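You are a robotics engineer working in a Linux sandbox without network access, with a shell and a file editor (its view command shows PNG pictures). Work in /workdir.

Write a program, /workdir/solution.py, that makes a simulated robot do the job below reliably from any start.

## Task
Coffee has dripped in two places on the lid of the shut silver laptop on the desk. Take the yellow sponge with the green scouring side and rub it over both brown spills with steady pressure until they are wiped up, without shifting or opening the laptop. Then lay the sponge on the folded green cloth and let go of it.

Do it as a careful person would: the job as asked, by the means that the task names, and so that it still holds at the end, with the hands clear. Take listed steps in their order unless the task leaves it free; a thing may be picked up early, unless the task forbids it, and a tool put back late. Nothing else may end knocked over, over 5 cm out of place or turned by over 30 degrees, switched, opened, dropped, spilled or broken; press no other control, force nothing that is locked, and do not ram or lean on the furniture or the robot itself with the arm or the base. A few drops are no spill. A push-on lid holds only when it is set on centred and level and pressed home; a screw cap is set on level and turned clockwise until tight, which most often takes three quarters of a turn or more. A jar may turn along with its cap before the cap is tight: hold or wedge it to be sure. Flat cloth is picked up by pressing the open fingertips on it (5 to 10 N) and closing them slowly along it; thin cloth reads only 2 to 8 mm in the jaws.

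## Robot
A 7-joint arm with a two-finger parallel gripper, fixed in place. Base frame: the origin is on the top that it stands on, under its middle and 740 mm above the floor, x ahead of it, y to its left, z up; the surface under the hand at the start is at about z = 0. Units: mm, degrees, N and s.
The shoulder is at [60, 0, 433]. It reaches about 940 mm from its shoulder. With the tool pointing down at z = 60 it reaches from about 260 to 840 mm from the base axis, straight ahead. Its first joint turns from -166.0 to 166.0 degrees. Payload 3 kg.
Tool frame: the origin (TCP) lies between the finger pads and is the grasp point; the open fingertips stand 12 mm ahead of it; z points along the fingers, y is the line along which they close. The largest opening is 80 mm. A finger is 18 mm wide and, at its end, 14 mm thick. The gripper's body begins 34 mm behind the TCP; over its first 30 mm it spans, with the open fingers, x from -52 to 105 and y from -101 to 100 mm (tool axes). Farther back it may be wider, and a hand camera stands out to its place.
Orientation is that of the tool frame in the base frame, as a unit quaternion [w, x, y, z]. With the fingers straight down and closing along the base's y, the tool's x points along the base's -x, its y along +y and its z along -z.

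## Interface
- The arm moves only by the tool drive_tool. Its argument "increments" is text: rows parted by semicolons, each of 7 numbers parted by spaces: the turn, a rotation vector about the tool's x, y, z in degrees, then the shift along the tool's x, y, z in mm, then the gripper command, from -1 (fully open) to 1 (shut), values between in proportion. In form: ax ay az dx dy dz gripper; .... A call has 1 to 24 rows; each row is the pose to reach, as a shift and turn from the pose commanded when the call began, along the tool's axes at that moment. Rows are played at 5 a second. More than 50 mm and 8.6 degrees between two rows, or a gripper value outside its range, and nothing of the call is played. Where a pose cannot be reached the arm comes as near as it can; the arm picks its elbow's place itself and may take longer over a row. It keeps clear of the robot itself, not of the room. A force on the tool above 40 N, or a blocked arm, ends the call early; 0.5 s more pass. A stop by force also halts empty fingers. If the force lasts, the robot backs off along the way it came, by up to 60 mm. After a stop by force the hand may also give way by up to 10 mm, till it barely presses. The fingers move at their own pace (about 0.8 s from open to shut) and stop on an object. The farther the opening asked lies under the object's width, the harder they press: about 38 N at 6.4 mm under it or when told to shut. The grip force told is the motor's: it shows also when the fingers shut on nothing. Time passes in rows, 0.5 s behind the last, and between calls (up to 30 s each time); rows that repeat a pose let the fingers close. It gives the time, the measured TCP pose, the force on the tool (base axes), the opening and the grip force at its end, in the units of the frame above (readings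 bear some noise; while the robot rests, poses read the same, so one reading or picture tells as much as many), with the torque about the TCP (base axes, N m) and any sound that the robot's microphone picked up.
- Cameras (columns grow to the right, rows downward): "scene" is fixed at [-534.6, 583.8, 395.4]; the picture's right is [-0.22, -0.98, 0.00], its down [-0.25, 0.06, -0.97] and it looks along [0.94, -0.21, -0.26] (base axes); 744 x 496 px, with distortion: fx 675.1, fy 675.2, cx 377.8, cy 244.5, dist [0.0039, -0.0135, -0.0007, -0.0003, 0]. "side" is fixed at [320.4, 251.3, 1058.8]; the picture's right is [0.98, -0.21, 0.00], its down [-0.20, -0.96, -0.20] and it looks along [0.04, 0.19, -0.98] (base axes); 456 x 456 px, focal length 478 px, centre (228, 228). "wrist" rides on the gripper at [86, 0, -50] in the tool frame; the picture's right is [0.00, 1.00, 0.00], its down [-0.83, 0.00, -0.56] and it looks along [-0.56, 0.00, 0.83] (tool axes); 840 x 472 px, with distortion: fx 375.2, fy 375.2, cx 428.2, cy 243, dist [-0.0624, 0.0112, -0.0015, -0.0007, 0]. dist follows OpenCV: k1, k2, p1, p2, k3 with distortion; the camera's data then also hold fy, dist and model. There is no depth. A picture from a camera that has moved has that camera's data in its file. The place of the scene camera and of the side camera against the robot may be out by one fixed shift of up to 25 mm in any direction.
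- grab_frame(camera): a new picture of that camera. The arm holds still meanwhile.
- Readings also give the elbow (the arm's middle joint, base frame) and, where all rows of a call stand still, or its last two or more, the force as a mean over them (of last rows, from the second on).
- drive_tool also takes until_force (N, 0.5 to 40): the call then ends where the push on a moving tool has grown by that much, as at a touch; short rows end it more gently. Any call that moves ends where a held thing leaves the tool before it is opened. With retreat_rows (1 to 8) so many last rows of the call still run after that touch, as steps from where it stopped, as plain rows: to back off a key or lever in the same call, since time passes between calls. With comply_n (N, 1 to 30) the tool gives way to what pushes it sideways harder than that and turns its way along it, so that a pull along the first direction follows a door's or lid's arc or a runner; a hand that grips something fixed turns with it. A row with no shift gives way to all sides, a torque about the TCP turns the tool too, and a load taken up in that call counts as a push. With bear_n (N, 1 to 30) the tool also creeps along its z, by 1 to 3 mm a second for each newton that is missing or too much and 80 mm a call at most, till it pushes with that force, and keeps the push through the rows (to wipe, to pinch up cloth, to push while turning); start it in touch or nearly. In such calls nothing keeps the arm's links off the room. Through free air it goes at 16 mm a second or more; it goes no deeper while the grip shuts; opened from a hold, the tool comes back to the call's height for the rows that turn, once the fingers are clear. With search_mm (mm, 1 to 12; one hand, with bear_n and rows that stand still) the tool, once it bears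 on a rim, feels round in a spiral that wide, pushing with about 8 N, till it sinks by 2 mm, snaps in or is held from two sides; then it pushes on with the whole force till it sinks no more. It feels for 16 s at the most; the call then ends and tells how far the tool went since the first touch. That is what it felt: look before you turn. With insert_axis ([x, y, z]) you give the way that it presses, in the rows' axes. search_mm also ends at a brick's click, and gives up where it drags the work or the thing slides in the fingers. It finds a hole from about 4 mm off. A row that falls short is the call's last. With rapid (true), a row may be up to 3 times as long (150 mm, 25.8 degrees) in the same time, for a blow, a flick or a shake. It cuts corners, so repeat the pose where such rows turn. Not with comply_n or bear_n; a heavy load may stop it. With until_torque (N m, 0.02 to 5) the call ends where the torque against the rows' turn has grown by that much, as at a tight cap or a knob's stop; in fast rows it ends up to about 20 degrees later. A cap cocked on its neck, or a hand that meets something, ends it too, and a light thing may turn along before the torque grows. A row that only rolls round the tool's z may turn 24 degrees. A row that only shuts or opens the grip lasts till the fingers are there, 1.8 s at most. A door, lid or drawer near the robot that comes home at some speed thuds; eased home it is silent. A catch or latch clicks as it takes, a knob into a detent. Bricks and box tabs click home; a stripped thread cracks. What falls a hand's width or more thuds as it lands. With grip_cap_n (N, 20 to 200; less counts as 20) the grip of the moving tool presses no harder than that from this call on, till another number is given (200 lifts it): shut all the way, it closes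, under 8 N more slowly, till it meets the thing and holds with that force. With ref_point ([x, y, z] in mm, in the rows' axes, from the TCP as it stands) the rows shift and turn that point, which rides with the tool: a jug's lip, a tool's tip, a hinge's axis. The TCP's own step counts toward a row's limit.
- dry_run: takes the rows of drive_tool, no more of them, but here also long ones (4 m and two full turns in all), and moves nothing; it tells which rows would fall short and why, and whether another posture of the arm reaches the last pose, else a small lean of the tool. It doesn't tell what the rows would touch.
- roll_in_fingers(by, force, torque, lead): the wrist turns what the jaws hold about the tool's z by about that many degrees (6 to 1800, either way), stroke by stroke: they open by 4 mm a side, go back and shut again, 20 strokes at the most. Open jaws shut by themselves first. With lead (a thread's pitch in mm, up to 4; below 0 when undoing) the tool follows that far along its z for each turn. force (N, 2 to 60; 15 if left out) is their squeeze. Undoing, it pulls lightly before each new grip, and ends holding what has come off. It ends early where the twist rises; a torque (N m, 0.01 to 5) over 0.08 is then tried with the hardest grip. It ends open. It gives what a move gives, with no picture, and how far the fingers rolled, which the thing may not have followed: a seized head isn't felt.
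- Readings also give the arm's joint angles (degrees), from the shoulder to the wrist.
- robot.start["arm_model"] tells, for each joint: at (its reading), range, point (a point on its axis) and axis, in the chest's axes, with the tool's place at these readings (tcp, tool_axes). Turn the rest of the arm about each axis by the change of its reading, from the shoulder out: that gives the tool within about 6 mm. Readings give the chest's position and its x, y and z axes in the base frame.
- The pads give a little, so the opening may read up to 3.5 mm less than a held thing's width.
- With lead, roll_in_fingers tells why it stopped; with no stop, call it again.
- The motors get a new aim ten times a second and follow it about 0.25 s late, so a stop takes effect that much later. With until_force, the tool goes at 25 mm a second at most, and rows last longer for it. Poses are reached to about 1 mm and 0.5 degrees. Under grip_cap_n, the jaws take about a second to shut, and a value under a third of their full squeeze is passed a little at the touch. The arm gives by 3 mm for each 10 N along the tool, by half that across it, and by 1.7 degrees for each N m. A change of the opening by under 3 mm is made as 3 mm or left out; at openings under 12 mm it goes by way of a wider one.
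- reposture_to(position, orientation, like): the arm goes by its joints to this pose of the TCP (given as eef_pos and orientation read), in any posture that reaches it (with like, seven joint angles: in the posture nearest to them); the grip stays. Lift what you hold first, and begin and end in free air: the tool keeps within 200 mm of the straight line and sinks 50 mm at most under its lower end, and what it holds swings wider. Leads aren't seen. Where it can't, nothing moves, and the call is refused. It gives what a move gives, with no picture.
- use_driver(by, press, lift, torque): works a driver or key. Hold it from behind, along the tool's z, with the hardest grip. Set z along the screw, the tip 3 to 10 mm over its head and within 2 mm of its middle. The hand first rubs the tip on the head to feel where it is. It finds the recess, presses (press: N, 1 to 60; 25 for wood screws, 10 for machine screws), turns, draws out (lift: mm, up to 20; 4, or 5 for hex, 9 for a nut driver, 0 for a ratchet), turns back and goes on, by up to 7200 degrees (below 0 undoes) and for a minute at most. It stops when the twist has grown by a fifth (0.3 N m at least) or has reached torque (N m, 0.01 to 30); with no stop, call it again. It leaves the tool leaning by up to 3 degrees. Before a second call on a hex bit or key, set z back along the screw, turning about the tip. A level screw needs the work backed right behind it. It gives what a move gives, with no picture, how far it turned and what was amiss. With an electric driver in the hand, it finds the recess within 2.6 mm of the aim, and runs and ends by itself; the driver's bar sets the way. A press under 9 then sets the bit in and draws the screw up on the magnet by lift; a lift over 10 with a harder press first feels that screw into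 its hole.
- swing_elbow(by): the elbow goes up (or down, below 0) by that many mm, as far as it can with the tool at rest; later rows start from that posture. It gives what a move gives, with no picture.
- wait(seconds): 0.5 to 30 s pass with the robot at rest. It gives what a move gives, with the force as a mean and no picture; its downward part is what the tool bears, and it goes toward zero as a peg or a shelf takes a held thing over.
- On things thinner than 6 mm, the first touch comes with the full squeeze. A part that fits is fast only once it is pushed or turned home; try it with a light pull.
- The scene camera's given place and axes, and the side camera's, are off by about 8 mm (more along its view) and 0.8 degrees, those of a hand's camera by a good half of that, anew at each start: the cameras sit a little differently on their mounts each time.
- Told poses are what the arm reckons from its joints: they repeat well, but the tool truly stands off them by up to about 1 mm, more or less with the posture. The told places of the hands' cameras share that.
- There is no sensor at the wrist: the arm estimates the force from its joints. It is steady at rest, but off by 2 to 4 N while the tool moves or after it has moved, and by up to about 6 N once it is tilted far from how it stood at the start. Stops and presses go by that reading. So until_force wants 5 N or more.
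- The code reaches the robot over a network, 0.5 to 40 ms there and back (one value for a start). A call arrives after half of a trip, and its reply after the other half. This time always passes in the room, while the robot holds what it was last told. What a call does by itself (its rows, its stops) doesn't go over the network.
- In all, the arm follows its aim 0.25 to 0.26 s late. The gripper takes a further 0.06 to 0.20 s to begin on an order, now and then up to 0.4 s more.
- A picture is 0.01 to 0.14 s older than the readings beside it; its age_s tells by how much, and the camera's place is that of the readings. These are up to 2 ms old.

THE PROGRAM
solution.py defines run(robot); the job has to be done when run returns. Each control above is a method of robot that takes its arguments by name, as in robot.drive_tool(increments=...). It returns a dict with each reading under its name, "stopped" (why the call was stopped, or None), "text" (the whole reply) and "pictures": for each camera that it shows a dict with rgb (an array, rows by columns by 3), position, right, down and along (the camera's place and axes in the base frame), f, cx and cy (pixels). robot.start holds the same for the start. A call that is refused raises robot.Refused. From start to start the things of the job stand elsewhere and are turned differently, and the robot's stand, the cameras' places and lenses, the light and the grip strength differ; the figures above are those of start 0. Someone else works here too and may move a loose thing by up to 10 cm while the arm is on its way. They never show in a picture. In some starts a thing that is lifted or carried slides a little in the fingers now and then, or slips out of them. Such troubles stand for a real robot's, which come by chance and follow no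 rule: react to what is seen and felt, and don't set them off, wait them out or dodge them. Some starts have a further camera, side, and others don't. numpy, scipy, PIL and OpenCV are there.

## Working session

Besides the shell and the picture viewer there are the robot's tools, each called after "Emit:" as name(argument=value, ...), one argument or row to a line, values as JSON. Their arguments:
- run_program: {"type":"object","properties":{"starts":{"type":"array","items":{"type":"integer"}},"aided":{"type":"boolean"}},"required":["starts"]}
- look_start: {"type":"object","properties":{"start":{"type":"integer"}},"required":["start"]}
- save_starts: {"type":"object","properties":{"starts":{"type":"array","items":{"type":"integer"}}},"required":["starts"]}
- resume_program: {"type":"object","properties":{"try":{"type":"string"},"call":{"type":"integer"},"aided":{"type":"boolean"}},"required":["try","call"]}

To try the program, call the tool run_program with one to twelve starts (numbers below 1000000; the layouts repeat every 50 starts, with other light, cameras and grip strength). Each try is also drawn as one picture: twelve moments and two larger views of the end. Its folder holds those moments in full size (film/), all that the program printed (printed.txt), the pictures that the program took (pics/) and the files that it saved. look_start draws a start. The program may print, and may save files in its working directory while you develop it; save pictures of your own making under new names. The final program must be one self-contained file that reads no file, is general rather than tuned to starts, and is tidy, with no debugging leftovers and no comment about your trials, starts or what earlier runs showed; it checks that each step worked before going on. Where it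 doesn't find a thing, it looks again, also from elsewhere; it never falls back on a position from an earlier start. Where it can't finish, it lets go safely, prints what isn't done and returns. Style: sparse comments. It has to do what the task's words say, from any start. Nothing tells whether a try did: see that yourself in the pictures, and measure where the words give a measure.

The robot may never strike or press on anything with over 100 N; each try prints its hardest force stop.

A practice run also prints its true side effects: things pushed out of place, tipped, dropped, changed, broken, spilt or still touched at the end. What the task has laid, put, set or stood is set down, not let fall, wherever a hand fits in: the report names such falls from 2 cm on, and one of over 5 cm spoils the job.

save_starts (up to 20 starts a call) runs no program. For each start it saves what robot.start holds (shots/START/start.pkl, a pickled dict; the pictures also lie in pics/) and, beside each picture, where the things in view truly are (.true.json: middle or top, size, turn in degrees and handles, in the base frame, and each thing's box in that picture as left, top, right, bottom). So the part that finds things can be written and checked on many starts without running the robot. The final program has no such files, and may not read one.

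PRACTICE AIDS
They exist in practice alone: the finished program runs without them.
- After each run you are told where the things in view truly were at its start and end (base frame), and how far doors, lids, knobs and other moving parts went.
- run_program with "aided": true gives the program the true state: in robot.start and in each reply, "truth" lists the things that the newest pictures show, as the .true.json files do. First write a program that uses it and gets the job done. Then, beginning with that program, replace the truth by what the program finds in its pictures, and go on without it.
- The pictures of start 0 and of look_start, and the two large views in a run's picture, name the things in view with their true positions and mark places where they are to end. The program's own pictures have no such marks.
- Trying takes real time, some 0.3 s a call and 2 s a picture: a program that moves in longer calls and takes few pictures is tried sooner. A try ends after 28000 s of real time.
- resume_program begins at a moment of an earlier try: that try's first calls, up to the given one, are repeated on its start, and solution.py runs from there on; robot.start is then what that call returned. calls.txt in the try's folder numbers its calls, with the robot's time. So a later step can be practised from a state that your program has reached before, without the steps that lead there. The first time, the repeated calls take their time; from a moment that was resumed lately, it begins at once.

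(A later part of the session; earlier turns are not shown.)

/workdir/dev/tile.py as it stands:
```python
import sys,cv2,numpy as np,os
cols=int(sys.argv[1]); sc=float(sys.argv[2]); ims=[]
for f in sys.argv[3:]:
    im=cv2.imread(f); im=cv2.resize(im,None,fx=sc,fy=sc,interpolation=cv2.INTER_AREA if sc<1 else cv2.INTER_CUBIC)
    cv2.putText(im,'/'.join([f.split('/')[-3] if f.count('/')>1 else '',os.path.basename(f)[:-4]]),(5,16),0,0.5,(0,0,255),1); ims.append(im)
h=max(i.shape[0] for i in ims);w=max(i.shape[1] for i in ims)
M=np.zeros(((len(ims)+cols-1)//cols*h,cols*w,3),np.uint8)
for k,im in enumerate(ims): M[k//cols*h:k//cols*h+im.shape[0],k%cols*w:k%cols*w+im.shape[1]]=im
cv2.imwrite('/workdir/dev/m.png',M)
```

Emit:
run_program(
  starts=[1,2,3,4,5,6,7,8,9,10,11,12],
)

```text
start 1: the program ran to its end; ended at 161 s after 92 calls; force stops 0; side effects: none; picture: runs/009_start1/film.png
truly, at the start (base frame, mm): sponge middle [365.0, 437.0, 16.0]; folded cleaning cloth middle [610.0, 648.0, 10.0], turned -43.0 degrees
truly, at the end (base frame, mm): sponge middle [600.0, 635.0, 36.0]; folded cleaning cloth middle [610.0, 648.0, 10.0], turned -43.0 degrees; laptop lid middle [418.0, 233.0, 24.0], turned to -0.0 degrees (shut 0.0, open 125.0); laptop middle [419.0, 232.0, 8.0], turned -135.0 degrees; document envelope middle [789.0, 443.0, 222.0], turned -134.0 degrees; agenda middle [791.0, 435.0, 207.0], turned -134.0 degrees; magazine middle [796.0, 437.0, 215.0], turned -134.0 degrees; report middle [796.0, 438.0, 197.0], turned -133.0 degrees; document envelope middle [788.0, 448.0, 155.0], turned -136.0 degrees; stuffed envelope middle [800.0, 439.0, 227.0], turned -138.0 degrees; stuffed envelope middle [798.0, 453.0, 161.0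], turned -132.0 degrees; time book middle [796.0, 439.0, 135.0], turned -133.0 degrees; magazine middle [791.0, 433.0, 97.0], turned -133.0 degrees; report middle [805.0, 445.0, 145.0], turned -133.0 degrees; stuffed envelope middle [795.0, 447.0, 103.0], turned -136.0 degrees; diary middle [792.0, 445.0, 88.0], turned -135.0 degrees
truly, parts that move: laptop lid turns from 0 (shut) to 125 (open) degrees: -0 at the start, -0 to -0 on the way, -0 at the end; desk window left crank turns from 0 (shut) to 1440 (open) degrees: 0 at the start, 0 to 0 on the way, 0 at the end
1599 1107 157 1380 820 163

start 2: the program ran to its end; ended at 2213 s after 1751 calls; force stops 179, the hardest at 40 N; side effects: sponge is still touched; picture: runs/009_start2/film.png
truly, at the start (base frame, mm): sponge middle [249.0, 368.0, 16.0]; folded cleaning cloth middle [504.0, 541.0, 10.0], turned 42.0 degrees; desk window left crank middle [635.0, -47.0, 365.0], turned to 0.0 degrees (shut 0.0, open 1440.0); pencil middle [398.0, -120.0, 82.0], turned -90.0 degrees; ballpoint pen middle [416.0, -127.0, 78.0], turned -150.0 degrees; ballpoint pen middle [418.0, -147.0, 78.0], turned 150.0 degrees; ballpoint pen middle [381.0, -129.0, 78.0], turned -30.0 degrees; pencil middle [401.0, -156.0, 82.0], turned 90.0 degrees; ballpoint pen middle [383.0, -149.0, 78.0], turned 30.0 degrees; pen mug middle [388.0, -150.0, 52.0], turned -45.0 degrees; laptop lid middle [382.0, 197.0, 24.0], turned to -0.0 degrees (shut 0.0, open 125.0); laptop middle [383.0, 197.0, 8.0], turned -135.0 degrees; computer mouse middle [197.0, 32.0, 17.0], turned -53.0 degrees; phone stand middle [265.0, -229.0, 43.0], turned -135.0 degrees
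truly, at the end (base frame, mm): sponge middle [19.0, 378.0, 320.0]; folded cleaning cloth middle [504.0, 541.0, 10.0], turned 42.0 degrees
truly, parts that move: desk window left crank turns from 0 (shut) to 1440 (open) degrees: 0 at the start, 0 to 0 on the way, 0 at the end; laptop lid turns from 0 (shut) to 125 (open) degrees: -0 at the start, -0 to -0 on the way, -0 at the end
1172 576 316 494 565 351 0 0 0 0 0 0 0 0 0 0 0 0 0 0 0 0 0 0 0 0 0 0 0 0 0 0 0 0 0 0 0 0 0 0 0 0 0 0 0 0 0 0 0 0 0 0 0 0 0 0 0 0 0 0 0 0 0 0 0 0 0 0 0 0 0 0 0 0 0 0 0 0 0 0 0 0 0 0 0 0 0 0 0 0 0 0 0 0 0 0 0 0 0 0 0 0 0 0 0 0 0 0 0 0 0 0 0 0 0 0 0 0 0 0 0 0 0 0 0 0 0 0 0 0 0 0 0 0 0 0 0 0 0 0 0 0 0 0 0 0 0 0 0 0 0 0 0 0 0 0 0 0 0 0 0 0 0 0 0 0 0 0 0 0 0 0 0 0 0 0 0 0 0 0 0 0 0 0 0 Not done: the sponge was not found

start 3: the program ran to its end; ended at 165 s after 93 calls; force stops 0; side effects: none; picture: runs/009_start3/film.png
truly, at the start (base frame, mm): sponge middle [337.0, 518.0, 16.0]; folded cleaning cloth middle [575.0, 691.0, 10.0], turned -72.0 degrees; laptop lid middle [347.0, 233.0, 24.0], turned to -0.0 degrees (shut 0.0, open 125.0); laptop middle [348.0, 232.0, 8.0], turned -135.0 degrees; computer mouse middle [162.0, 67.0, 17.0], turned -53.0 degrees
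truly, at the end (base frame, mm): sponge middle [557.0, 663.0, 36.0]; folded cleaning cloth middle [575.0, 691.0, 10.0], turned -72.0 degrees; laptop lid middle [347.0, 233.0, 24.0], turned to -0.0 degrees (shut 0.0, open 125.0); laptop middle [348.0, 232.0, 8.0], turned -135.0 degrees; document envelope middle [718.0, 443.0, 222.0], turned -134.0 degrees; agenda middle [721.0, 435.0, 207.0], turned -134.0 degrees; magazine middle [726.0, 437.0, 215.0], turned -134.0 degrees; report middle [725.0, 438.0, 197.0], turned -133.0 degrees; document envelope middle [718.0, 448.0, 155.0], turned -136.0 degrees; stuffed envelope middle [729.0, 439.0, 227.0], turned -138.0 degrees; stuffed envelope middle [727.0, 453.0, 161.0], turned -132.0 degrees; time book middle [725.0, 439.0, 135.0], turned -133.0 degrees; report middle [734.0, 445.0, 145.0], turned -133.0 degrees; magazine middle [720.0, 433.0, 97.0], turned -133.0 degrees; stuffed envelope middle [725.0, 447.0, 103.0], turned -136.0 degrees; diary middle [721.0, 445.0, 88.0], turned -135.0 degrees
truly, parts that move: laptop lid turns from 0 (shut) to 125 (open) degrees: -0 at the start, -0 to -0 on the way, -0 at the end; desk window left crank turns from 0 (shut) to 1440 (open) degrees: 0 at the start, 0 to 0 on the way, 0 at the end
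1583 917 331 644 727 113

start 4: the program ran to its end; ended at 2968 s after 2438 calls; force stops 251, the hardest at 40 N; side effects: sponge is still touched; picture: runs/009_start4/film.png
truly, at the start (base frame, mm): sponge middle [315.0, 424.0, 16.0]; folded cleaning cloth middle [558.0, 610.0, 10.0], turned 24.0 degrees; laptop lid middle [418.0, 233.0, 24.0], turned to -0.0 degrees (shut 0.0, open 125.0); laptop middle [419.0, 232.0, 8.0], turned -135.0 degrees; computer mouse middle [233.0, 67.0, 17.0], turned -53.0 degrees
truly, at the end (base frame, mm): sponge middle [370.0, 219.0, 44.0]; folded cleaning cloth middle [558.0, 610.0, 10.0], turned 24.0 degrees; laptop lid middle [419.0, 231.0, 24.0], turned to -0.0 degrees (shut 0.0, open 125.0); laptop middle [420.0, 231.0, 8.0], turned -135.0 degrees; computer mouse middle [233.0, 67.0, 17.0], turned -53.0 degrees; pencil middle [434.0, -84.0, 82.0], turned -90.0 degrees; ballpoint pen middle [417.0, -93.0, 78.0], turned -30.0 degrees; ballpoint pen middle [452.0, -91.0, 78.0], turned -150.0 degrees; pen mug middle [423.0, -114.0, 52.0], turned -45.0 degrees; ballpoint pen middle [418.0, -114.0, 78.0], turned 30.0 degrees; ballpoint pen middle [453.0, -111.0, 78.0], turned 150.0 degrees; pencil middle [436.0, -121.0, 82.0], turned 90.0 degrees; phone stand middle [300.0, -194.0, 43.0], turned -135.0 degrees
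truly, parts that move: laptop lid turns from 0 (shut) to 125 (open) degrees: -0 at the start, -0 to -0 on the way, -0 at the end; desk window left crank turns from 0 (shut) to 1440 (open) degrees: 0 at the start, 0 to 0 on the way, 0 at the end
1946 1192 540 1508 739 270 155 121 126 256 133 123 95 168 179 177 169 170 169 172 169 172 183 181 185 175 173 178 173 178 177 172 170 184 182 168 177 173 176 169 172 177 177 182 178 171 175 178 179 176 183 178 181 181 166 181 178 177 149 182 165 178 183 168 176 171 151 168 165 178 177 169 148 173 187 171 170 150 172 167 174 173 179 146 176 167 173 175 148 183 144 180 167 171 174 192 148 174 149 168 166 170 145 174 142 150 152 165 157 171 175 178 154 185 169 170 151 177 173 177 174 182 177 183 173 178 170 179 172 177 167 168 167 173 178 168 175 175 183 180 168 190 176 165 167 173 162 179 180 178 162 176 173 180 173 181 184 180 181 176 182 176 170 190 181 178 184 181 177 178 168 177 176 179 184 178 170 178 176 175 178 172 147 185 160 200 178 185 177 175 165 173 151 169 180 175 172 184 161 184 174 179 143 168 165 174 178 179 182 156 172 167 149 147 176 177 150 171 170 143 172 178 178 177 166 174 182 178 182 183 153 182 173 174 181 177 176 171 151 180 172 172 172 180 179 181 181 177 172 170 204 182 162 172 187 176 180 180 178 179 183 182 172 Not done: the arm was stopped: stopped in row 1: the force on the tool passed its limit at 40 N (the readings are from after the stop); the commanded pose is now the measured one

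start 5: the program ran to its end; ended at 168 s after 93 calls; force stops 0; side effects: none; picture: runs/009_start5/film.png
truly, at the start (base frame, mm): sponge middle [351.0, 480.0, 16.0]; folded cleaning cloth middle [577.0, 643.0, 10.0], turned 162.0 degrees; laptop lid middle [418.0, 233.0, 24.0], turned to -0.0 degrees (shut 0.0, open 125.0); laptop middle [419.0, 232.0, 8.0], turned -135.0 degrees; desk window left crank middle [670.0, -12.0, 365.0], turned to 0.0 degrees (shut 0.0, open 1440.0); pencil middle [434.0, -84.0, 82.0], turned -90.0 degrees; ballpoint pen middle [452.0, -91.0, 78.0], turned -150.0 degrees; ballpoint pen middle [417.0, -93.0, 78.0], turned -30.0 degrees; ballpoint pen middle [453.0, -111.0, 78.0], turned 150.0 degrees; ballpoint pen middle [418.0, -114.0, 78.0], turned 30.0 degrees; pencil middle [436.0, -121.0, 82.0], turned 90.0 degrees; computer mouse middle [233.0, 67.0, 17.0], turned -53.0 degrees; pen mug middle [423.0, -114.0, 52.0], turned -45.0 degrees
truly, at the end (base frame, mm): sponge middle [575.0, 638.0, 36.0]; folded cleaning cloth middle [577.0, 643.0, 10.0], turned 162.0 degrees; laptop lid middle [418.0, 233.0, 24.0], turned to -0.0 degrees (shut 0.0, open 125.0); laptop middle [419.0, 232.0, 8.0], turned -135.0 degrees; document envelope middle [789.0, 444.0, 222.0], turned -134.0 degrees; agenda middle [791.0, 435.0, 207.0], turned -134.0 degrees; magazine middle [796.0, 438.0, 215.0], turned -134.0 degrees; document envelope middle [788.0, 448.0, 155.0], turned -136.0 degrees; report middle [796.0, 439.0, 197.0], turned -133.0 degrees; stuffed envelope middle [800.0, 439.0, 227.0], turned -138.0 degrees; stuffed envelope middle [798.0, 454.0, 161.0], turned -132.0 degrees; time book middle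 [796.0, 439.0, 135.0], turned -133.0 degrees; magazine middle [791.0, 433.0, 97.0], turned -133.0 degrees; report middle [805.0, 446.0, 145.0], turned -133.0 degrees; stuffed envelope middle [795.0, 447.0, 103.0], turned -136.0 degrees; computer mouse middle [233.0, 67.0, 17.0], turned -53.0 degrees
truly, parts that move: laptop lid turns from 0 (shut) to 125 (open) degrees: -0 at the start, -0 to -0 on the way, -0 at the end; desk window left crank turns from 0 (shut) to 1440 (open) degrees: 0 at the start, 0 to 0 on the way, 0 at the end
1281 868 88 1478 857 241

start 6: the program ran to its end; ended at 2558 s after 1939 calls; force stops 194, the hardest at 40 N; side effects: sponge was dropped, not set down; sponge was let fall 27 cm into its place; picture: runs/009_start6/film.png
truly, at the start (base frame, mm): sponge middle [310.0, 436.0, 16.0]; folded cleaning cloth middle [563.0, 693.0, 10.0], turned 28.0 degrees; laptop lid middle [347.0, 233.0, 24.0], turned to -0.0 degrees (shut 0.0, open 125.0); laptop middle [348.0, 232.0, 8.0], turned -135.0 degrees; computer mouse middle [162.0, 67.0, 17.0], turned -53.0 degrees
truly, at the end (base frame, mm): sponge middle [435.0, 419.0, 47.0]; folded cleaning cloth middle [563.0, 693.0, 10.0], turned 28.0 degrees; computer mouse middle [162.0, 67.0, 17.0], turned -53.0 degrees; laptop lid middle [348.0, 233.0, 24.0], turned to -0.0 degrees (shut 0.0, open 125.0)
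truly, parts that move: laptop lid turns from 0 (shut) to 125 (open) degrees: -0 at the start, -0 to -0 on the way, -0 at the end; desk window left crank turns from 0 (shut) to 1440 (open) degrees: 0 at the start, 0 to 0 on the way, 0 at the end
1964 1111 195 1925 713 178 111 99 205 136 47 48 54 73 77 58 36 64 87 63 64 50 61 55 59 48 59 73 64 59 59 69 59 70 70 66 55 87 72 82 84 78 98 94 66 72 59 59 69 67 94 75 84 84 78 105 101 59 98 93 62 76 76 77 61 86 98 101 79 70 84 57 76 70 59 54 61 51 65 66 59 57 66 57 69 55 80 73 55 77 80 55 62 76 61 80 67 61 80 76 55 61 62 66 65 84 69 55 48 59 57 48 68 69 65 69 76 63 62 59 84 77 55 74 87 66 55 66 80 54 57 63 62 59 72 60 87 61 66 59 67 61 62 72 64 59 65 67 69 72 77 87 63 69 69 67 63 84 76 69 48 74 65 67 74 52 69 56 63 69 84 80 73 69 80 52 67 60 67 69 65 76 61 55 64 66 65 68 67 67 61 84 64 63 63 75 67 63 69 63 63 60 Not done: the sponge was not found

start 7: the program ran to its end; ended at 3202 s after 2536 calls; force stops 259, the hardest at 42 N; side effects: sponge is still touched; picture: runs/009_start7/film.png
truly, at the start (base frame, mm): sponge middle [311.0, 429.0, 16.0]; folded cleaning cloth middle [631.0, 651.0, 10.0], turned 131.0 degrees; pencil middle [434.0, -84.0, 82.0], turned -90.0 degrees; ballpoint pen middle [452.0, -91.0, 78.0], turned -150.0 degrees; ballpoint pen middle [453.0, -112.0, 78.0], turned 150.0 degrees; ballpoint pen middle [417.0, -94.0, 78.0], turned -30.0 degrees; pencil middle [436.0, -121.0, 82.0], turned 90.0 degrees; ballpoint pen middle [418.0, -114.0, 78.0], turned 30.0 degrees; desk window left crank middle [670.0, -12.0, 365.0], turned to 0.0 degrees (shut 0.0, open 1440.0); pen mug middle [423.0, -115.0, 52.0], turned -45.0 degrees; phone stand middle [300.0, -194.0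, 43.0], turned -135.0 degrees; laptop lid middle [418.0, 233.0, 24.0], turned to -0.0 degrees (shut 0.0, open 125.0); laptop middle [419.0, 232.0, 8.0], turned -135.0 degrees; computer mouse middle [233.0, 67.0, 17.0], turned -53.0 degrees
truly, at the end (base frame, mm): sponge middle [49.0, 380.0, 320.0]; folded cleaning cloth middle [631.0, 651.0, 10.0], turned 131.0 degrees; computer mouse middle [233.0, 67.0, 17.0], turned -53.0 degrees
truly, parts that move: desk window left crank turns from 0 (shut) to 1440 (open) degrees: 0 at the start, 0 to 0 on the way, 0 at the end; laptop lid turns from 0 (shut) to 125 (open) degrees: -0 at the start, -0 to -0 on the way, -0 at the end
2264 1125 306 1602 635 766 825 823 321 399 311 299 290 228 240 257 232 251 276 257 279 257 236 256 252 268 283 269 295 265 265 270 268 240 239 250 254 237 269 256 256 296 295 287 273 291 290 295 288 269 294 270 296 310 290 299 295 289 288 293 288 318 291 307 286 259 271 299 299 294 292 285 283 280 284 294 301 291 259 272 289 294 282 293 286 287 274 288 285 296 284 303 294 294 273 296 286 300 283 292 295 275 272 292 289 323 316 313 301 290 304 316 294 321 303 324 359 332 332 331 349 348 337 354 326 337 338 319 310 347 349 325 334 347 324 354 352 334 327 343 333 331 345 343 332 337 338 337 341 332 330 318 333 326 316 319 330 332 330 339 333 332 333 322 336 322 346 347 340 355 325 322 322 323 333 326 329 344 327 320 332 329 345 342 337 334 322 344 344 323 317 341 327 343 325 326 335 329 354 320 330 334 321 325 326 322 333 316 315 325 347 353 329 329 330 319 322 324 329 319 325 322 329 320 329 323 313 321 322 324 325 322 335 330 338 323 319 323 320 347 326 322 317 324 333 310 328 315 323 323 332 326 339 326 331 313 315 325 318 322 330 323 320 331 320 327 328 326 318 319 322 330 340 Not done: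 the sponge was not found

start 8: the program ran to its end; ended at 158 s after 91 calls; force stops 0; side effects: none; picture: runs/009_start8/film.png
truly, at the start (base frame, mm): sponge middle [354.0, 434.0, 16.0]; folded cleaning cloth middle [593.0, 624.0, 10.0], turned 52.0 degrees; laptop lid middle [418.0, 233.0, 24.0], turned to -0.0 degrees (shut 0.0, open 125.0); laptop middle [419.0, 232.0, 8.0], turned -135.0 degrees; computer mouse middle [233.0, 67.0, 17.0], turned -53.0 degrees
truly, at the end (base frame, mm): sponge middle [589.0, 633.0, 36.0]; folded cleaning cloth middle [593.0, 624.0, 10.0], turned 52.0 degrees; laptop lid middle [418.0, 233.0, 24.0], turned to -0.0 degrees (shut 0.0, open 125.0); laptop middle [419.0, 232.0, 8.0], turned -135.0 degrees; document envelope middle [789.0, 443.0, 222.0], turned -134.0 degrees; agenda middle [791.0, 435.0, 207.0], turned -134.0 degrees; magazine middle [796.0, 437.0, 215.0], turned -134.0 degrees; report middle [796.0, 438.0, 197.0], turned -133.0 degrees; document envelope middle [788.0, 448.0, 155.0], turned -136.0 degrees; stuffed envelope middle [800.0, 439.0, 227.0], turned -138.0 degrees; stuffed envelope middle [798.0, 453.0, 161.0], turned -132.0 degrees; time book middle [796.0, 439.0, 135.0], turned -133.0 degrees; magazine middle [791.0, 433.0, 97.0], turned -133.0 degrees; report middle [805.0, 445.0, 145.0], turned -133.0 degrees; stuffed envelope middle [795.0, 447.0, 103.0], turned -136.0 degrees; diary middle [792.0, 445.0, 88.0], turned -135.0 degrees
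truly, parts that move: laptop lid turns from 0 (shut) to 125 (open) degrees: -0 at the start, -0 to -0 on the way, -0 at the end; desk window left crank turns from 0 (shut) to 1440 (open) degrees: 0 at the start, 0 to 0 on the way, 0 at the end
1862 1064 235 1447 828 167

start 9: the program ran to its end; ended at 160 s after 91 calls; force stops 0; side effects: none; picture: runs/009_start9/film.png
truly, at the start (base frame, mm): sponge middle [208.0, 337.0, 16.0]; folded cleaning cloth middle [590.0, 653.0, 10.0], turned 32.0 degrees; laptop lid middle [418.0, 233.0, 24.0], turned to -0.0 degrees (shut 0.0, open 125.0); laptop middle [419.0, 232.0, 8.0], turned -135.0 degrees; computer mouse middle [233.0, 67.0, 17.0], turned -53.0 degrees; pencil middle [434.0, -84.0, 82.0], turned -90.0 degrees; ballpoint pen middle [417.0, -93.0, 78.0], turned -30.0 degrees; ballpoint pen middle [452.0, -91.0, 78.0], turned -150.0 degrees; ballpoint pen middle [418.0, -114.0, 78.0], turned 30.0 degrees; ballpoint pen middle [453.0, -111.0, 78.0], turned 150.0 degrees; pen mug middle [423.0, -114.0, 52.0], turned -45.0 degrees; document envelope middle [789.0, 444.0, 222.0], turned -134.0 degrees; agenda middle [791.0, 435.0, 207.0], turned -134.0 degrees
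truly, at the end (base frame, mm): sponge middle [583.0, 651.0, 37.0]; folded cleaning cloth middle [590.0, 653.0, 10.0], turned 32.0 degrees; laptop lid middle [418.0, 233.0, 24.0], turned to -0.0 degrees (shut 0.0, open 125.0); laptop middle [419.0, 232.0, 8.0], turned -135.0 degrees; document envelope middle [789.0, 444.0, 222.0], turned -134.0 degrees; agenda middle [791.0, 435.0, 207.0], turned -134.0 degrees; magazine middle [796.0, 438.0, 215.0], turned -134.0 degrees; document envelope middle [788.0, 448.0, 155.0], turned -136.0 degrees; report middle [796.0, 439.0, 197.0], turned -133.0 degrees; stuffed envelope middle [800.0, 439.0, 227.0], turned -138.0 degrees; stuffed envelope middle [798.0, 454.0, 161.0], turned -132.0 degrees; time book middle [796.0, 439.0, 135.0], turned -133.0 degrees; magazine middle [791.0, 433.0, 97.0], turned -133.0 degrees; report middle [805.0, 446.0, 145.0], turned -133.0 degrees; stuffed envelope middle [795.0, 447.0, 103.0], turned -136.0 degrees; diary middle [792.0, 445.0, 88.0], turned -135.0 degrees
truly, parts that move: laptop lid turns from 0 (shut) to 125 (open) degrees: -0 at the start, -0 to -0 on the way, -0 at the end
1505 642 113 1733 1098 298

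start 10: the program ran to its end; ended at 3145 s after 2580 calls; force stops 271, the hardest at 40 N; side effects: sponge is still touched; picture: runs/009_start10/film.png
truly, at the start (base frame, mm): sponge middle [293.0, 404.0, 16.0]; folded cleaning cloth middle [596.0, 640.0, 10.0], turned -84.0 degrees; laptop lid middle [418.0, 233.0, 24.0], turned to -0.0 degrees (shut 0.0, open 125.0); pencil middle [434.0, -84.0, 82.0], turned -90.0 degrees; laptop middle [419.0, 232.0, 8.0], turned -135.0 degrees; ballpoint pen middle [452.0, -91.0, 78.0], turned -150.0 degrees; ballpoint pen middle [417.0, -93.0, 78.0], turned -30.0 degrees; ballpoint pen middle [453.0, -111.0, 78.0], turned 150.0 degrees; ballpoint pen middle [418.0, -114.0, 78.0], turned 30.0 degrees; pencil middle [436.0, -121.0, 82.0], turned 90.0 degrees; pen mug middle [423.0, -114.0, 52.0], turned -45.0 degrees; computer mouse middle [233.0, 67.0, 17.0], turned -53.0 degrees; phone stand middle [300.0, -194.0, 43.0], turned -135.0 degrees
truly, at the end (base frame, mm): sponge middle [38.0, 379.0, 321.0]; folded cleaning cloth middle [596.0, 640.0, 10.0], turned -84.0 degrees; computer mouse middle [233.0, 67.0, 17.0], turned -53.0 degrees
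truly, parts that move: laptop lid turns from 0 (shut) to 125 (open) degrees: -0 at the start, -0 to -0 on the way, -0 at the end
1830 1161 354 1622 577 755 1082 321 307 361 280 310 348 320 285 337 257 284 373 335 310 311 316 314 289 279 361 328 368 310 377 367 344 341 291 318 315 278 276 302 277 352 311 347 336 263 335 337 332 340 305 301 269 299 303 302 285 317 302 285 316 351 348 256 332 245 314 338 344 346 318 288 331 236 331 317 312 285 317 353 368 334 300 266 342 323 308 335 320 314 340 351 368 300 320 296 322 296 303 344 346 307 332 306 366 295 349 269 302 335 319 351 346 358 310 261 313 236 324 353 341 345 251 300 298 261 345 302 364 336 322 333 275 294 289 240 347 310 249 272 302 317 373 308 320 293 311 374 278 271 269 271 239 288 314 293 272 245 302 270 260 311 268 263 275 280 282 277 253 242 280 310 295 284 321 294 302 288 275 253 281 261 306 299 248 393 289 302 270 325 286 307 342 336 334 296 310 383 336 332 338 352 334 328 349 374 391 322 368 348 363 290 371 348 342 244 353 294 278 326 346 313 286 352 309 395 278 345 280 326 328 257 315 320 386 330 352 317 318 293 368 309 330 331 316 324 331 319 294 302 272 293 281 291 294 280 306 289 310 325 298 281 315 279 278 303 280 285 319 314 314 359 354 343 334 336 317 280 Not done: the sponge was not found

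start 11: the program ran to its end; ended at 169 s after 94 calls; force stops 0; side effects: none; picture: runs/009_start11/film.png
truly, at the start (base frame, mm): sponge middle [444.0, 505.0, 16.0]; folded cleaning cloth middle [561.0, 707.0, 10.0], turned 156.0 degrees; desk window left crank middle [599.0, -12.0, 365.0], turned to 0.0 degrees (shut 0.0, open 1440.0); laptop lid middle [347.0, 233.0, 24.0], turned to -0.0 degrees (shut 0.0, open 125.0); laptop middle [348.0, 232.0, 8.0], turned -135.0 degrees; pencil middle [363.0, -84.0, 82.0], turned -90.0 degrees; ballpoint pen middle [381.0, -91.0, 78.0], turned -150.0 degrees; ballpoint pen middle [346.0, -93.0, 78.0], turned -30.0 degrees; ballpoint pen middle [382.0, -111.0, 78.0], turned 150.0 degrees; pencil middle [365.0, -121.0, 82.0], turned 90.0 degrees; ballpoint pen middle [347.0, -114.0, 78.0], turned 30.0 degrees; pen mug middle [352.0, -114.0, 52.0], turned -45.0 degrees; agenda middle [720.0, 435.0, 207.0], turned -134.0 degrees; document envelope middle [718.0, 444.0, 222.0], turned -134.0 degrees; magazine middle [726.0, 438.0, 215.0], turned -134.0 degrees; stuffed envelope middle [729.0, 439.0, 227.0], turned -138.0 degrees
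truly, at the end (base frame, mm): sponge middle [536.0, 643.0, 36.0]; folded cleaning cloth middle [561.0, 707.0, 10.0], turned 156.0 degrees; laptop lid middle [347.0, 233.0, 24.0], turned to -0.0 degrees (shut 0.0, open 125.0); laptop middle [348.0, 232.0, 8.0], turned -135.0 degrees; document envelope middle [718.0, 444.0, 222.0], turned -134.0 degrees; agenda middle [720.0, 435.0, 207.0], turned -134.0 degrees; magazine middle [726.0, 438.0, 215.0], turned -134.0 degrees; report middle [725.0, 438.0, 197.0], turned -133.0 degrees; document envelope middle [718.0, 448.0, 155.0], turned -136.0 degrees; stuffed envelope middle [729.0, 439.0, 227.0], turned -138.0 degrees; stuffed envelope middle [727.0, 454.0, 161.0], turned -132.0 degrees; time book middle [725.0, 439.0, 135.0], turned -133.0 degrees; report middle [734.0, 446.0, 145.0], turned -133.0 degrees; magazine middle [720.0, 433.0, 97.0], turned -133.0 degrees; stuffed envelope middle [724.0, 447.0, 103.0], turned -136.0 degrees; diary middle [721.0, 445.0, 88.0], turned -135.0 degrees
truly, parts that move: desk window left crank turns from 0 (shut) to 1440 (open) degrees: 0 at the start, 0 to 0 on the way, 0 at the end; laptop lid turns from 0 (shut) to 125 (open) degrees: -0 at the start, -0 to -0 on the way, -0 at the end
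1745 788 288 643 733 96

start 12: the program ran to its end; ended at 51 s after 30 calls; force stops 0; side effects: sponge is still touched; picture: runs/009_start12/film.png
truly, at the start (base frame, mm): sponge middle [135.0, 310.0, 16.0]; folded cleaning cloth middle [454.0, 574.0, 10.0], turned 19.0 degrees; document envelope middle [718.0, 444.0, 222.0], turned -134.0 degrees; agenda middle [720.0, 435.0, 207.0], turned -134.0 degrees; laptop lid middle [347.0, 233.0, 24.0], turned to -0.0 degrees (shut 0.0, open 125.0); magazine middle [726.0, 438.0, 215.0], turned -134.0 degrees; stuffed envelope middle [729.0, 439.0, 227.0], turned -138.0 degrees; report middle [725.0, 438.0, 197.0], turned -133.0 degrees; laptop middle [348.0, 232.0, 8.0], turned -135.0 degrees; document envelope middle [718.0, 448.0, 155.0], turned -136.0 degrees; stuffed envelope middle [727.0, 454.0, 161.0], turned -132.0 degrees; time book middle [725.0, 439.0, 135.0], turned -133.0 degrees; report middle [734.0, 446.0, 145.0], turned -133.0 degrees; magazine middle [720.0, 433.0, 97.0], turned -133.0 degrees; stuffed envelope middle [724.0, 447.0, 103.0], turned -136.0 degrees; desk window left crank middle [599.0, -12.0, 365.0], turned to 0.0 degrees (shut 0.0, open 1440.0)
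truly, at the end (base frame, mm): sponge middle [283.0, 220.0, 149.0]; folded cleaning cloth middle [454.0, 574.0, 10.0], turned 19.0 degrees; laptop lid middle [347.0, 233.0, 24.0], turned to -0.0 degrees (shut 0.0, open 125.0); laptop middle [348.0, 232.0, 8.0], turned -135.0 degrees; computer mouse middle [162.0, 67.0, 17.0], turned -53.0 degrees; pencil middle [363.0, -84.0, 82.0], turned -90.0 degrees; ballpoint pen middle [346.0, -93.0, 78.0], turned -30.0 degrees; ballpoint pen middle [381.0, -91.0, 78.0], turned -150.0 degrees; ballpoint pen middle [347.0, -114.0, 78.0], turned 30.0 degrees; pen mug middle [352.0, -114.0, 52.0], turned -45.0 degrees; ballpoint pen middle [382.0, -111.0, 78.0], turned 150.0 degrees; pencil middle [365.0, -121.0, 82.0], turned 90.0 degrees; phone stand middle [229.0, -194.0, 43.0], turned -135.0 degrees; desk window left crank middle [599.0, -12.0, 365.0], turned to 0.0 degrees (shut 0.0, open 1440.0)
truly, parts that move: laptop lid turns from 0 (shut) to 125 (open) degrees: -0 at the start, -0 to -0 on the way, -0 at the end; desk window left crank turns from 0 (shut) to 1440 (open) degrees: 0 at the start, 0 to 0 on the way, 0 at the end
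Not done: the arm was stopped: stopped in row 3: the held thing left the tool; the commanded pose is now the measured one
```

```bash
cd /workdir/runs; for s in 2 4; do echo == $s; n=$(grep -n "stopped" 009_start$s/log.txt | head -1 | cut -d: -f1); sed -n "$((n-16)),$((n+14))p" 009_start$s/log.txt | cut -c1-330; done; for s in 6 7 10; do echo == $s; grep -m2 -B2 "stopped" 009_start$s/log.txt | cut -c1-260; done; echo == 12; tail -22 009_start12/log.txt | cut -c1-260
```

```text
== 2
outward 0
  t=100.9 wipe/rub/go/travel [303.9, 162.4, 87.5] F [-0.6, -0.4, -0.6] w 47.7 5.6 q [ 34  24   1 168   2 -12  -1]  
  t=102.6 wipe/rub/shift [304.3, 162.1, 62.9] F [-0.8, -0.5, -1.0] w 47.7 5.2 q [ 33  31   1 165   2 -16  -1]  
  t=104.1 wipe/rub/shift [304.5, 162.2, 50.9] F [0.1, 0.4, -0.6] w 47.7 6.0 q [ 33  34   1 164   2 -18  -1]  
  t=105.5 wipe/rub [304.3, 161.9, 44.2] F [-0.3, 0.0, 3.2] w 47.7 5.5 q [ 33  36   1 163   1 -19  -1]  
  t=110.8 wipe/rub [305.4, 185.6, 40.3] F [1.6, -2.2, 6.5] w 47.4 5.1 q [ 36  36   2 161   3 -17   1]  
  t=111.9 wipe/rub/rise/shift [304.5, 185.6, 85.8] F [0.2, 0.8, -1.8] w 47.7 5.2 q [ 36  25   2 166   3 -10   1]  
<< rub True sponge None cloth [509.7 543.6   9.5] yaw 40.6 up 1.00
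  t=113.6 wipe/view_of/go/travel [334.5, 182.8, 220.3] F [-0.9, -0.1, -1.1] w 47.7 5.6 q [ 36  -9  -3 169  -1  21   1]  
LOOK 13 view_of sponge None cloth [509.7 543.6   9.5] yaw 40.6 up 1.00
>> rub [304.  162.6  29. ] 26 36
outward 0
  t=115.4 wipe/rub/go/travel [304.9, 163.0, 87.5] F [0.7, 0.4, 0.2] w 47.7 4.9 q [ 33  24   1 168   2 -12  -1]  
  t=117.1 wipe/rub/shift [305.3, 163.2, 62.4] F [-0.3, 0.9, 0.4] w 47.7 5.4 q [ 33  31   1 165   2 -16  -1]  
  t=118.6 wipe/rub/shift [305.3, 163.2, 50.0] F [-0.6, 0.7, -0.3] w 47.7 5.6 q [ 33  34   1 164   2 -18  -1]  
  t=119.9 wipe/rub [305.0, 162.9, 43.9] F [-0.8, 0.0, 3.7] w 47.7 6.0 q [ 33  36   1 163   2 -19  -2]  
  t=124.9 wipe/rub [317.3, 134.8, 40.8] F [-1.2, 0.6, 4.0] w 47.4 5.6 q [ 28  37  -1 163  -2 -19  -4] stopped in row 23: the force on the tool passed its limit at 40 N (the readings are from after the stop); the commanded pose is now the measured one 
    TEXT clock: 124.9 | eef_pos: [317.3, 134.8, 40.8] | orientation: [-0.002, -0.29, 0.957, 0.0] | ft_force: [-1.2, 0.6, 4.0] | moment: [0.06, 0.06, -0.1] | width: 47.4 | grasp_force: 5.6 | joint angles: [28.5, 36.6, -1.3, 163.0, -2.4, -19.4, -4.1] | elbow: [285.1, 120.0, 637.9] | joints allow a turn about the tool's z of: [190.
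  t=126.0 wipe/rub/rise/shift [317.1, 133.9, 86.4] F [0.1, -0.2, -0.9] w 47.7 5.8 q [ 28  24  -1 168  -3 -12  -4]  
<< rub False sponge None cloth [509.7 543.6   9.5] yaw 40.6 up 1.00
  t=127.7 wipe/view_of/go/travel [334.6, 183.5, 220.3] F [-1.6, 0.4, -1.4] w 47.7 4.9 q [ 31  -9   3 169   2  21  -1]  
LOOK 14 view_of sponge None cloth [509.7 543.6   9.5] yaw 40.6 up 1.00
>> rub [304.  162.6  29. ] 26 36
outward 0
  t=129.5 wipe/rub/go/travel [305.2, 162.9, 88.1] F [0.4, 1.0, -0.3] w 47.7 5.8 q [ 36  24  -3 168  -5 -12   4]  
  t=131.2 wipe/rub/shift [305.4, 162.6, 62.7] F [-0.1, -0.1, -0.1] w 47.7 5.1 q [ 36  31  -3 165  -5 -16   4]  
  t=132.8 wipe/rub/shift [305.3, 162.8, 50.8] F [0.5, -0.6, -0.5] w 47.7 5.4 q [ 36  34  -3 164  -4 -18   4]  
  t=134.1 wipe/rub [305.4, 163.4, 43.2] F [-1.1, -0.2, 2.6] w 47.7 5.3 q [ 35  36  -2 163  -5 -19   4]  
  t=139.1 wipe/rub [322.4, 136.6, 40.7] F [-1.8, -0.5, 3.5] w 47.4 5.1 q [ 31  37  -5 162  -8 -19   1] stopped in row 23: the force on the tool passed its limit at 40 N (the readings are from after the stop); the commanded pose is now the measured one 
    TEXT clock: 139.1 | eef_pos: [322.4, 136.6, 40.7] | orientation: [0.0, -0.29, 0.957, -0.001] | ft_force: [-1.8, -0.5, 3.5] | moment: [-0.01, -0.09, -0.21] | width: 47.4 | grasp_force: 5.1 | joint angles: [30.8, 36.7, -4.6, 162.3, -7.9, -19.1, 0.9] | elbow: [281.9, 125.1, 636.9] | joints allow a turn about the tool's z of: [1
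  t=140.2 wipe/rub/rise/shift [322.2, 135.8, 86.6] F [-0.9, -0.2, -0.4] w 47.7 5.2 q [ 30  25  -5 167  -8 -12   1]  
== 4
outward 0
  t=85.8 wipe/rub/go/travel [339.6, 198.3, 87.5] F [1.0, 0.2, -0.6] w 47.2 5.9 q [ 34  25   0 160  -4  -5   2]  
  t=87.5 wipe/rub/shift [339.3, 198.3, 62.6] F [-0.3, 0.6, 0.1] w 47.2 5.7 q [ 34  31   0 158  -4  -9   2]  
  t=89.0 wipe/rub/shift [339.9, 197.9, 50.4] F [0.7, 2.0, 0.6] w 47.2 5.2 q [ 34  34   0 157  -4 -11   2]  
  t=90.3 wipe/rub [339.9, 197.5, 45.7] F [2.1, 2.1, 3.2] w 47.2 5.7 q [ 36  35  -1 156  -3 -11   3]  
  t=95.6 wipe/rub [339.8, 211.3, 39.6] F [2.1, -1.8, 5.0] w 47.2 5.6 q [ 38  36  -1 155  -2 -11   4]  
  t=96.8 wipe/rub/rise/shift [339.1, 211.2, 85.2] F [1.5, 0.8, -1.2] w 47.2 5.9 q [ 37  26  -1 159  -2  -5   3]  
<< rub True sponge None cloth [560.6 611.4   9.5] yaw 25.0 up 1.00
  t=98.5 wipe/view_of/go/travel [359.2, 212.4, 220.6] F [1.3, 2.1, 0.2] w 47.2 6.0 q [ 34  -4   2 162   0  22   0]  
LOOK 12 view_of sponge None cloth [560.6 611.4   9.5] yaw 25.0 up 1.00
>> rub [339.1 197.6  29. ] 16 26
outward 0
  t=100.3 wipe/rub/go/travel [338.5, 197.8, 88.3] F [-0.4, 0.3, -0.7] w 47.2 5.7 q [ 36  25  -1 160  -4  -5   3]  
  t=102.0 wipe/rub/shift [339.4, 197.7, 62.6] F [0.2, 2.7, -0.9] w 47.2 5.8 q [ 36  31  -1 158  -3  -9   3]  
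  t=103.5 wipe/rub/shift [339.2, 198.0, 51.5] F [-0.1, 0.9, -0.5] w 47.2 6.2 q [ 36  33  -1 157  -3 -10   3]  
  t=104.8 wipe/rub [339.2, 197.8, 43.2] F [-0.5, 1.9, 2.0] w 47.2 5.9 q [ 36  35  -1 156  -3 -11   3]  
  t=108.3 wipe/rub [353.0, 184.9, 41.0] F [-1.7, 2.2, 2.2] w 47.2 6.1 q [ 32  36  -2 155  -5 -12   1] stopped in row 15: the force on the tool passed its limit at 40 N (the readings are from after the stop); the commanded pose is now the measured one 
    TEXT clock: 108.3 | eef_pos: [353.0, 184.9, 41.0] | orientation: [0.002, -0.303, 0.953, 0.003] | ft_force: [-1.7, 2.2, 2.2] | moment: [-0.17, -0.11, 0.12] | width: 47.2 | grasp_force: 6.1 | joint angles: [32.5, 36.0, -1.5, 155.4, -5.2, -11.6, 1.1] | elbow: [274.0, 134.0, 640.2] | joints allow a turn about the tool's z of: [2
  t=109.4 wipe/rub/rise/shift [352.3, 184.5, 86.1] F [0.7, 0.5, -1.3] w 47.2 6.2 q [ 32  26  -1 160  -6  -6   1]  
<< rub False sponge None cloth [560.6 611.4   9.5] yaw 25.0 up 1.00
  t=111.2 wipe/view_of/go/travel [360.4, 211.9, 220.6] F [1.5, -0.1, -0.3] w 47.2 5.9 q [ 29  -4   6 162   1  22  -1]  
LOOK 13 view_of sponge None cloth [560.6 611.4   9.5] yaw 25.0 up 1.00
>> rub [339.1 197.6  29. ] 16 26
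outward 0
  t=113.0 wipe/rub/go/travel [338.1, 197.8, 87.9] F [0.6, -0.6, -1.4] w 47.2 5.8 q [ 35  25  -2 160  -9  -5   7]  
  t=114.7 wipe/rub/shift [338.3, 198.0, 62.8] F [-1.3, 1.6, -1.7] w 47.2 5.5 q [ 36  31  -3 158  -9  -9   7]  
  t=116.2 wipe/rub/shift [339.0, 198.1, 50.7] F [0.0, 1.4, -3.1] w 47.2 5.3 q [ 36  34  -3 157  -9 -10   7]  
  t=117.5 wipe/rub [338.8, 198.4, 41.0] F [2.1, 1.3, 5.3] w 47.2 6.1 q [ 36  36  -3 156  -9 -12   7]  
  t=122.4 wipe/rub [341.3, 178.8, 40.9] F [0.4, 2.8, 1.3] w 47.2 5.6 q [ 34  36  -4 157 -10 -13   5] stopped in row 22: the force on the tool passed its limit at 40 N (the readings are from after the stop); the commanded pose is now the measured one 
    TEXT clock: 122.4 | eef_pos: [341.3, 178.8, 40.9] | orientation: [-0.001, -0.303, 0.953, -0.001] | ft_force: [0.4, 2.8, 1.3] | moment: [-0.16, -0.11, 0.09] | width: 47.2 | grasp_force: 5.6 | joint angles: [34.3, 36.0, -3.8, 157.0, -9.7, -13.1, 5.4] | elbow: [271.9, 138.1, 640.0] | joints allow a turn about the tool's z of: [
  t=123.5 wipe/rub/rise/shift [340.3, 178.0, 86.5] F [0.4, -0.5, -1.3] w 47.2 5.5 q [ 33  25  -3 162 -10  -7   5]  
== 6
  t=130.5 wipe/rub/shift [268.9, 198.8, 50.4] F [0.4, -1.4, 1.9] w 47.6 5.7 q [ 45  34  -2 164  -4 -19   4]  
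  t=131.8 wipe/rub [269.6, 199.2, 45.8] F [1.4, -0.8, 0.4] w 47.6 5.8 q [ 45  36  -2 164  -4 -20   4]  
  t=135.2 wipe/rub [276.6, 183.3, 40.1] F [-0.9, 0.0, 4.0] w 47.5 5.6 q [ 43  37  -4 164  -6 -21   1] stopped in row 15: the force on the tool passed its limit at 40 N (the readings are from after the stop); the commanded pose is now the measured one 
    TEXT clock: 135.2 | eef_pos: [276.6, 183.3, 40.1] | orientation: [-0.001, -0.376, 0.927, -0.002] | ft_force: [-0.9, 0.0, 4.0] | moment: [0.1, 0.01, -0.04] | width: 47.5 | grasp_force: 5.6 | joint angles: [42.9, 37.1, -3.5, 163.8, -5.6, -20.8, 1.2] | elbow:
== 7
  t=88.2 wipe/rub/shift [340.5, 197.7, 50.6] F [0.6, 1.7, -0.8] w 47.7 5.5 q [ 37  34  -4 156 -13 -10  11]  
  t=89.6 wipe/rub [340.3, 197.4, 42.7] F [0.2, 2.7, 2.9] w 47.7 6.0 q [ 37  36  -4 156 -12 -12  10]  
  t=93.1 wipe/rub [347.1, 193.8, 40.5] F [-0.2, 0.4, 2.2] w 47.4 5.1 q [ 35  36  -4 155 -13 -11  10] stopped in row 16: the force on the tool passed its limit at 40 N (the readings are from after the stop); the commanded pose is now the measured one 
    TEXT clock: 93.1 | eef_pos: [347.1, 193.8, 40.5] | orientation: [0.0, -0.302, 0.953, 0.003] | ft_force: [-0.2, 0.4, 2.2] | moment: [0.05, 0.16, -0.17] | width: 47.4 | grasp_force: 5.1 | joint angles: [35.0, 36.2, -3.9, 155.0, -13.2, -11.4, 9.7] | elbow: [2
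== 10
  t=86.7 wipe/rub/shift [339.8, 198.7, 50.9] F [-0.1, -1.6, 0.5] w 48.4 5.4 q [ 36  34  -2 157  -6 -10   5]  
  t=88.0 wipe/rub [340.2, 199.0, 43.0] F [-1.2, -0.4, 2.7] w 48.4 5.6 q [ 36  35  -2 156  -6 -11   5]  
  t=91.4 wipe/rub [344.9, 192.1, 40.7] F [-1.3, -1.3, 3.4] w 48.0 5.3 q [ 35  36  -2 156  -7 -12   4] stopped in row 15: the force on the tool passed its limit at 40 N (the readings are from after the stop); the commanded pose is now the measured one 
    TEXT clock: 91.4 | eef_pos: [344.9, 192.1, 40.7] | orientation: [0.001, -0.306, 0.952, 0.001] | ft_force: [-1.3, -1.3, 3.4] | moment: [0.18, -0.05, -0.05] | width: 48.0 | grasp_force: 5.3 | joint angles: [34.8, 36.0, -2.3, 155.6, -7.1, -11.8, 4.3] | elbow:
== 12
>> grasp
  t=29.2 pick_up/grasp/hover/travel [135.2, 311.5, 75.9] F [-0.6, 0.6, 2.0] w 79.9 0.1 q [ 75  27   4 162  11 -10  31]  
LOOK 6 grasp sponge [135.6 311.4  16. ] yaw 36.5 up 1.00 cloth [461.9 575.7   9.5] yaw 17.5 up 1.00
  t=30.2 pick_up/grasp/travel [136.0, 311.1, 56.2] F [0.8, 0.4, 1.1] w 79.9 0.0 q [ 73  32   5 161  11 -13  31]  
  t=32.1 pick_up/grasp/travel [135.9, 311.8, 25.7] F [0.8, 0.4, 2.9] w 79.9 0.0 q [ 74  40   4 157  11 -17  31]  
  t=33.6 pick_up/grasp/set_opening [136.0, 311.9, 26.6] F [1.3, 1.1, 3.3] w 47.5 4.6 q [ 74  40   4 157  11 -17  30] stopped in row 3: the held thing left the tool; the commanded pose is now the measured one 
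    TEXT clock: 33.6 | eef_pos: [136.0, 311.9, 26.6] | orientation: [0.003, -0.315, 0.949, -0.001] | ft_force: [1.3, 1.1, 3.3] | mean force: [1.13, 0.81, 3.44] | moment: [-0.05, 0.05, -0.11] | width: 47.5 | grasp_force: 4.6 | joint angles: [74.3, 39.5, 4.4, 15
  t=34.9 pick_up/grasp/rise/shift [135.3, 311.4, 88.2] F [1.0, 0.9, 1.1] w 47.5 5.0 q [ 76  24   4 164  12  -8  30]  
<< grasp True sponge None cloth [461.9 575.7   9.5] yaw 17.5 up 1.00
  t=37.0 wipe/view_of/go/travel [304.5, 232.4, 125.0] F [-0.6, 1.7, 2.7] w 47.5 5.0 q [ 42  16   0 164  -4   0   4]  
LOOK 7 view_of sponge None cloth [461.9 575.7   9.5] yaw 17.5 up 1.00
>> rub [268.2 198.9  29. ] 4 16
outward 0
  t=38.4 wipe/rub/go/travel [267.9, 198.8, 88.1] F [-0.5, 2.1, 0.2] w 47.5 4.6 q [ 45  24  -2 169  -4 -13   3]  
  t=40.1 wipe/rub/shift [268.0, 199.0, 62.5] F [-0.2, 0.2, 2.1] w 47.5 4.4 q [ 45  31  -2 166  -4 -17   3]  
  t=41.6 wipe/rub/shift [268.0, 199.1, 51.1] F [-0.6, 0.2, 4.7] w 47.9 5.2 q [ 45  34  -2 165  -4 -19   3]  
  t=43.4 wipe/rub [268.0, 199.1, 50.4] F [-0.7, -1.2, 5.1] w 46.9 5.4 q [ 45  34  -2 164  -4 -19   3]  
  t=48.7 wipe/rub [267.2, 211.8, 47.9] F [2.4, -0.1, 6.2] w 46.9 5.6 q [ 47  35  -1 163  -2 -18   4]  
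  t=49.8 wipe/rub/rise/shift [265.7, 212.1, 86.5] F [0.1, -0.1, -0.6] w 46.5 4.6 q [ 46  24  -1 167  -2 -12   4]  
<< rub True sponge None cloth [461.9 575.7   9.5] yaw 17.5 up 1.00
  t=50.8 wipe/view_of/go/travel [283.5, 221.0, 160.1] F [1.8, 1.1, -1.0] w 47.5 4.6 q [ 42   4   2 170  -2   5   2] stopped in row 3: the held thing left the tool; the commanded pose is now the measured one 
    TEXT clock: 50.8 | eef_pos: [283.5, 221.0, 160.1] | orientation: [0.001, -0.373, 0.928, 0.0] | ft_force: [1.8, 1.1, -1.0] | moment: [0.02, 0.19, -0.09] | width: 47.5 | grasp_force: 4.6 | joint angles: [42.0, 4.5, 2.2, 170.0, -1.9, 5.4, 2.2] | elbow: [138.0
```

```bash
cd /workdir/runs; cat > ../dev/zs.py <<'EOF'
import sys,re,glob
for d in sorted(glob.glob('/workdir/runs/%s_*'%sys.argv[1]),key=lambda d:int(d.split('start')[1])):
    o=[];n=0
    for l in open(d+'/log.txt'):
        m=re.search(r't=\S+ (\S+) \[.*?, .*?, (.*?)\] F \[.*?, .*?, (.*?)\] w (\S+) (\S+)',l)
        if l.startswith('>> rub'):
            n+=1
            if n>6: break
            o.append('|')
        if m and (m[1].endswith('rub') or m[1].endswith('rub/shift')): o.append('%.0f:%.0f'%(float(m[2]),float(m[3])))
    print(d.split('start')[1],' '.join(o))
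EOF
python3 ../dev/zs.py 009; python3 ../dev/tile.py 4 0.55 $(ls 009_start2/pics/*wrist.png | sed -n 8,15p) $(ls 009_start7/pics/*wrist.png | sed -n 8,15p)
```

```text
1 | 62:0 52:3 50:4 46:7 | 63:1 52:0 48:4 44:6 | 63:1 51:0 46:3 42:6 | 63:1 51:0 46:2 41:7 | 64:0 51:1 46:3 40:6 | 63:0 51:0 43:4 40:6
2 | 64:-0 52:2 50:4 46:6 | 63:-1 51:3 49:2 44:5 | 63:1 51:0 46:4 42:5 | 63:-0 51:-1 46:2 41:6 | 63:-1 51:-1 44:3 40:6 | 62:0 50:-0 44:4 41:4
3 | 63:1 52:3 50:5 47:7 | 62:1 51:2 50:5 46:6 | 62:-0 51:2 49:4 45:6 | 63:1 51:0 48:3 44:6 | 63:1 51:0 47:2 43:7 | 63:1 51:2 48:2 42:7
4 | 63:-2 52:1 49:4 44:4 | 64:-2 52:0 46:4 42:6 | 63:-2 51:-1 44:5 40:5 | 63:0 50:1 46:3 40:5 | 63:-1 52:-0 43:2 41:2 | 63:-2 51:-3 41:5 41:1
5 | 63:2 52:3 50:6 46:9 | 63:1 51:2 48:6 46:4 | 63:0 52:2 48:2 44:7 | 63:1 51:0 47:3 42:7 | 63:-0 51:0 46:3 42:5 | 62:2 51:0 46:2 41:5
6 | 62:2 52:2 49:6 45:8 | 63:-2 51:1 48:3 42:4 | 63:-1 51:0 46:4 40:6 | 64:1 51:0 45:1 40:5 | 63:0 50:2 46:0 40:4 | 63:1 51:1 46:1 41:2
7 | 64:0 52:2 49:4 43:6 | 63:0 51:-0 46:3 41:6 | 63:1 51:1 46:2 40:4 | 63:-0 51:-1 43:3 40:2 | 63:-0 51:1 46:2 40:3 | 63:0 51:1 46:2 40:2
8 | 63:0 52:4 50:4 48:7 | 63:2 52:1 49:5 47:7 | 62:0 51:4 49:4 45:5 | 62:0 51:4 49:4 45:8 | 64:3 52:1 49:3 44:5 | 62:-1 51:1 46:4 43:6
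9 | 63:1 52:5 51:5 48:6 | 64:2 52:4 50:5 47:6 | 63:0 52:2 50:4 47:6 | 63:-0 52:2 49:3 46:6 | 63:0 51:2 48:4 44:7 | 63:1 51:1 47:3 43:5
10 | 63:-0 52:4 50:5 45:5 | 62:0 51:0 47:5 41:8 | 63:0 51:0 44:4 40:5 | 62:2 51:0 43:3 41:3 | 63:-1 52:1 47:1 41:4 | 63:1 51:-0 45:3 40:6
11 | 63:2 52:4 50:5 47:7 | 63:2 52:2 49:5 47:7 | 63:1 52:3 49:5 46:6 | 64:2 51:3 49:4 44:7 | 63:4 52:3 50:4 43:7 | 64:3 51:2 48:3 43:7
12 | 62:2 51:5 50:5 48:6
```

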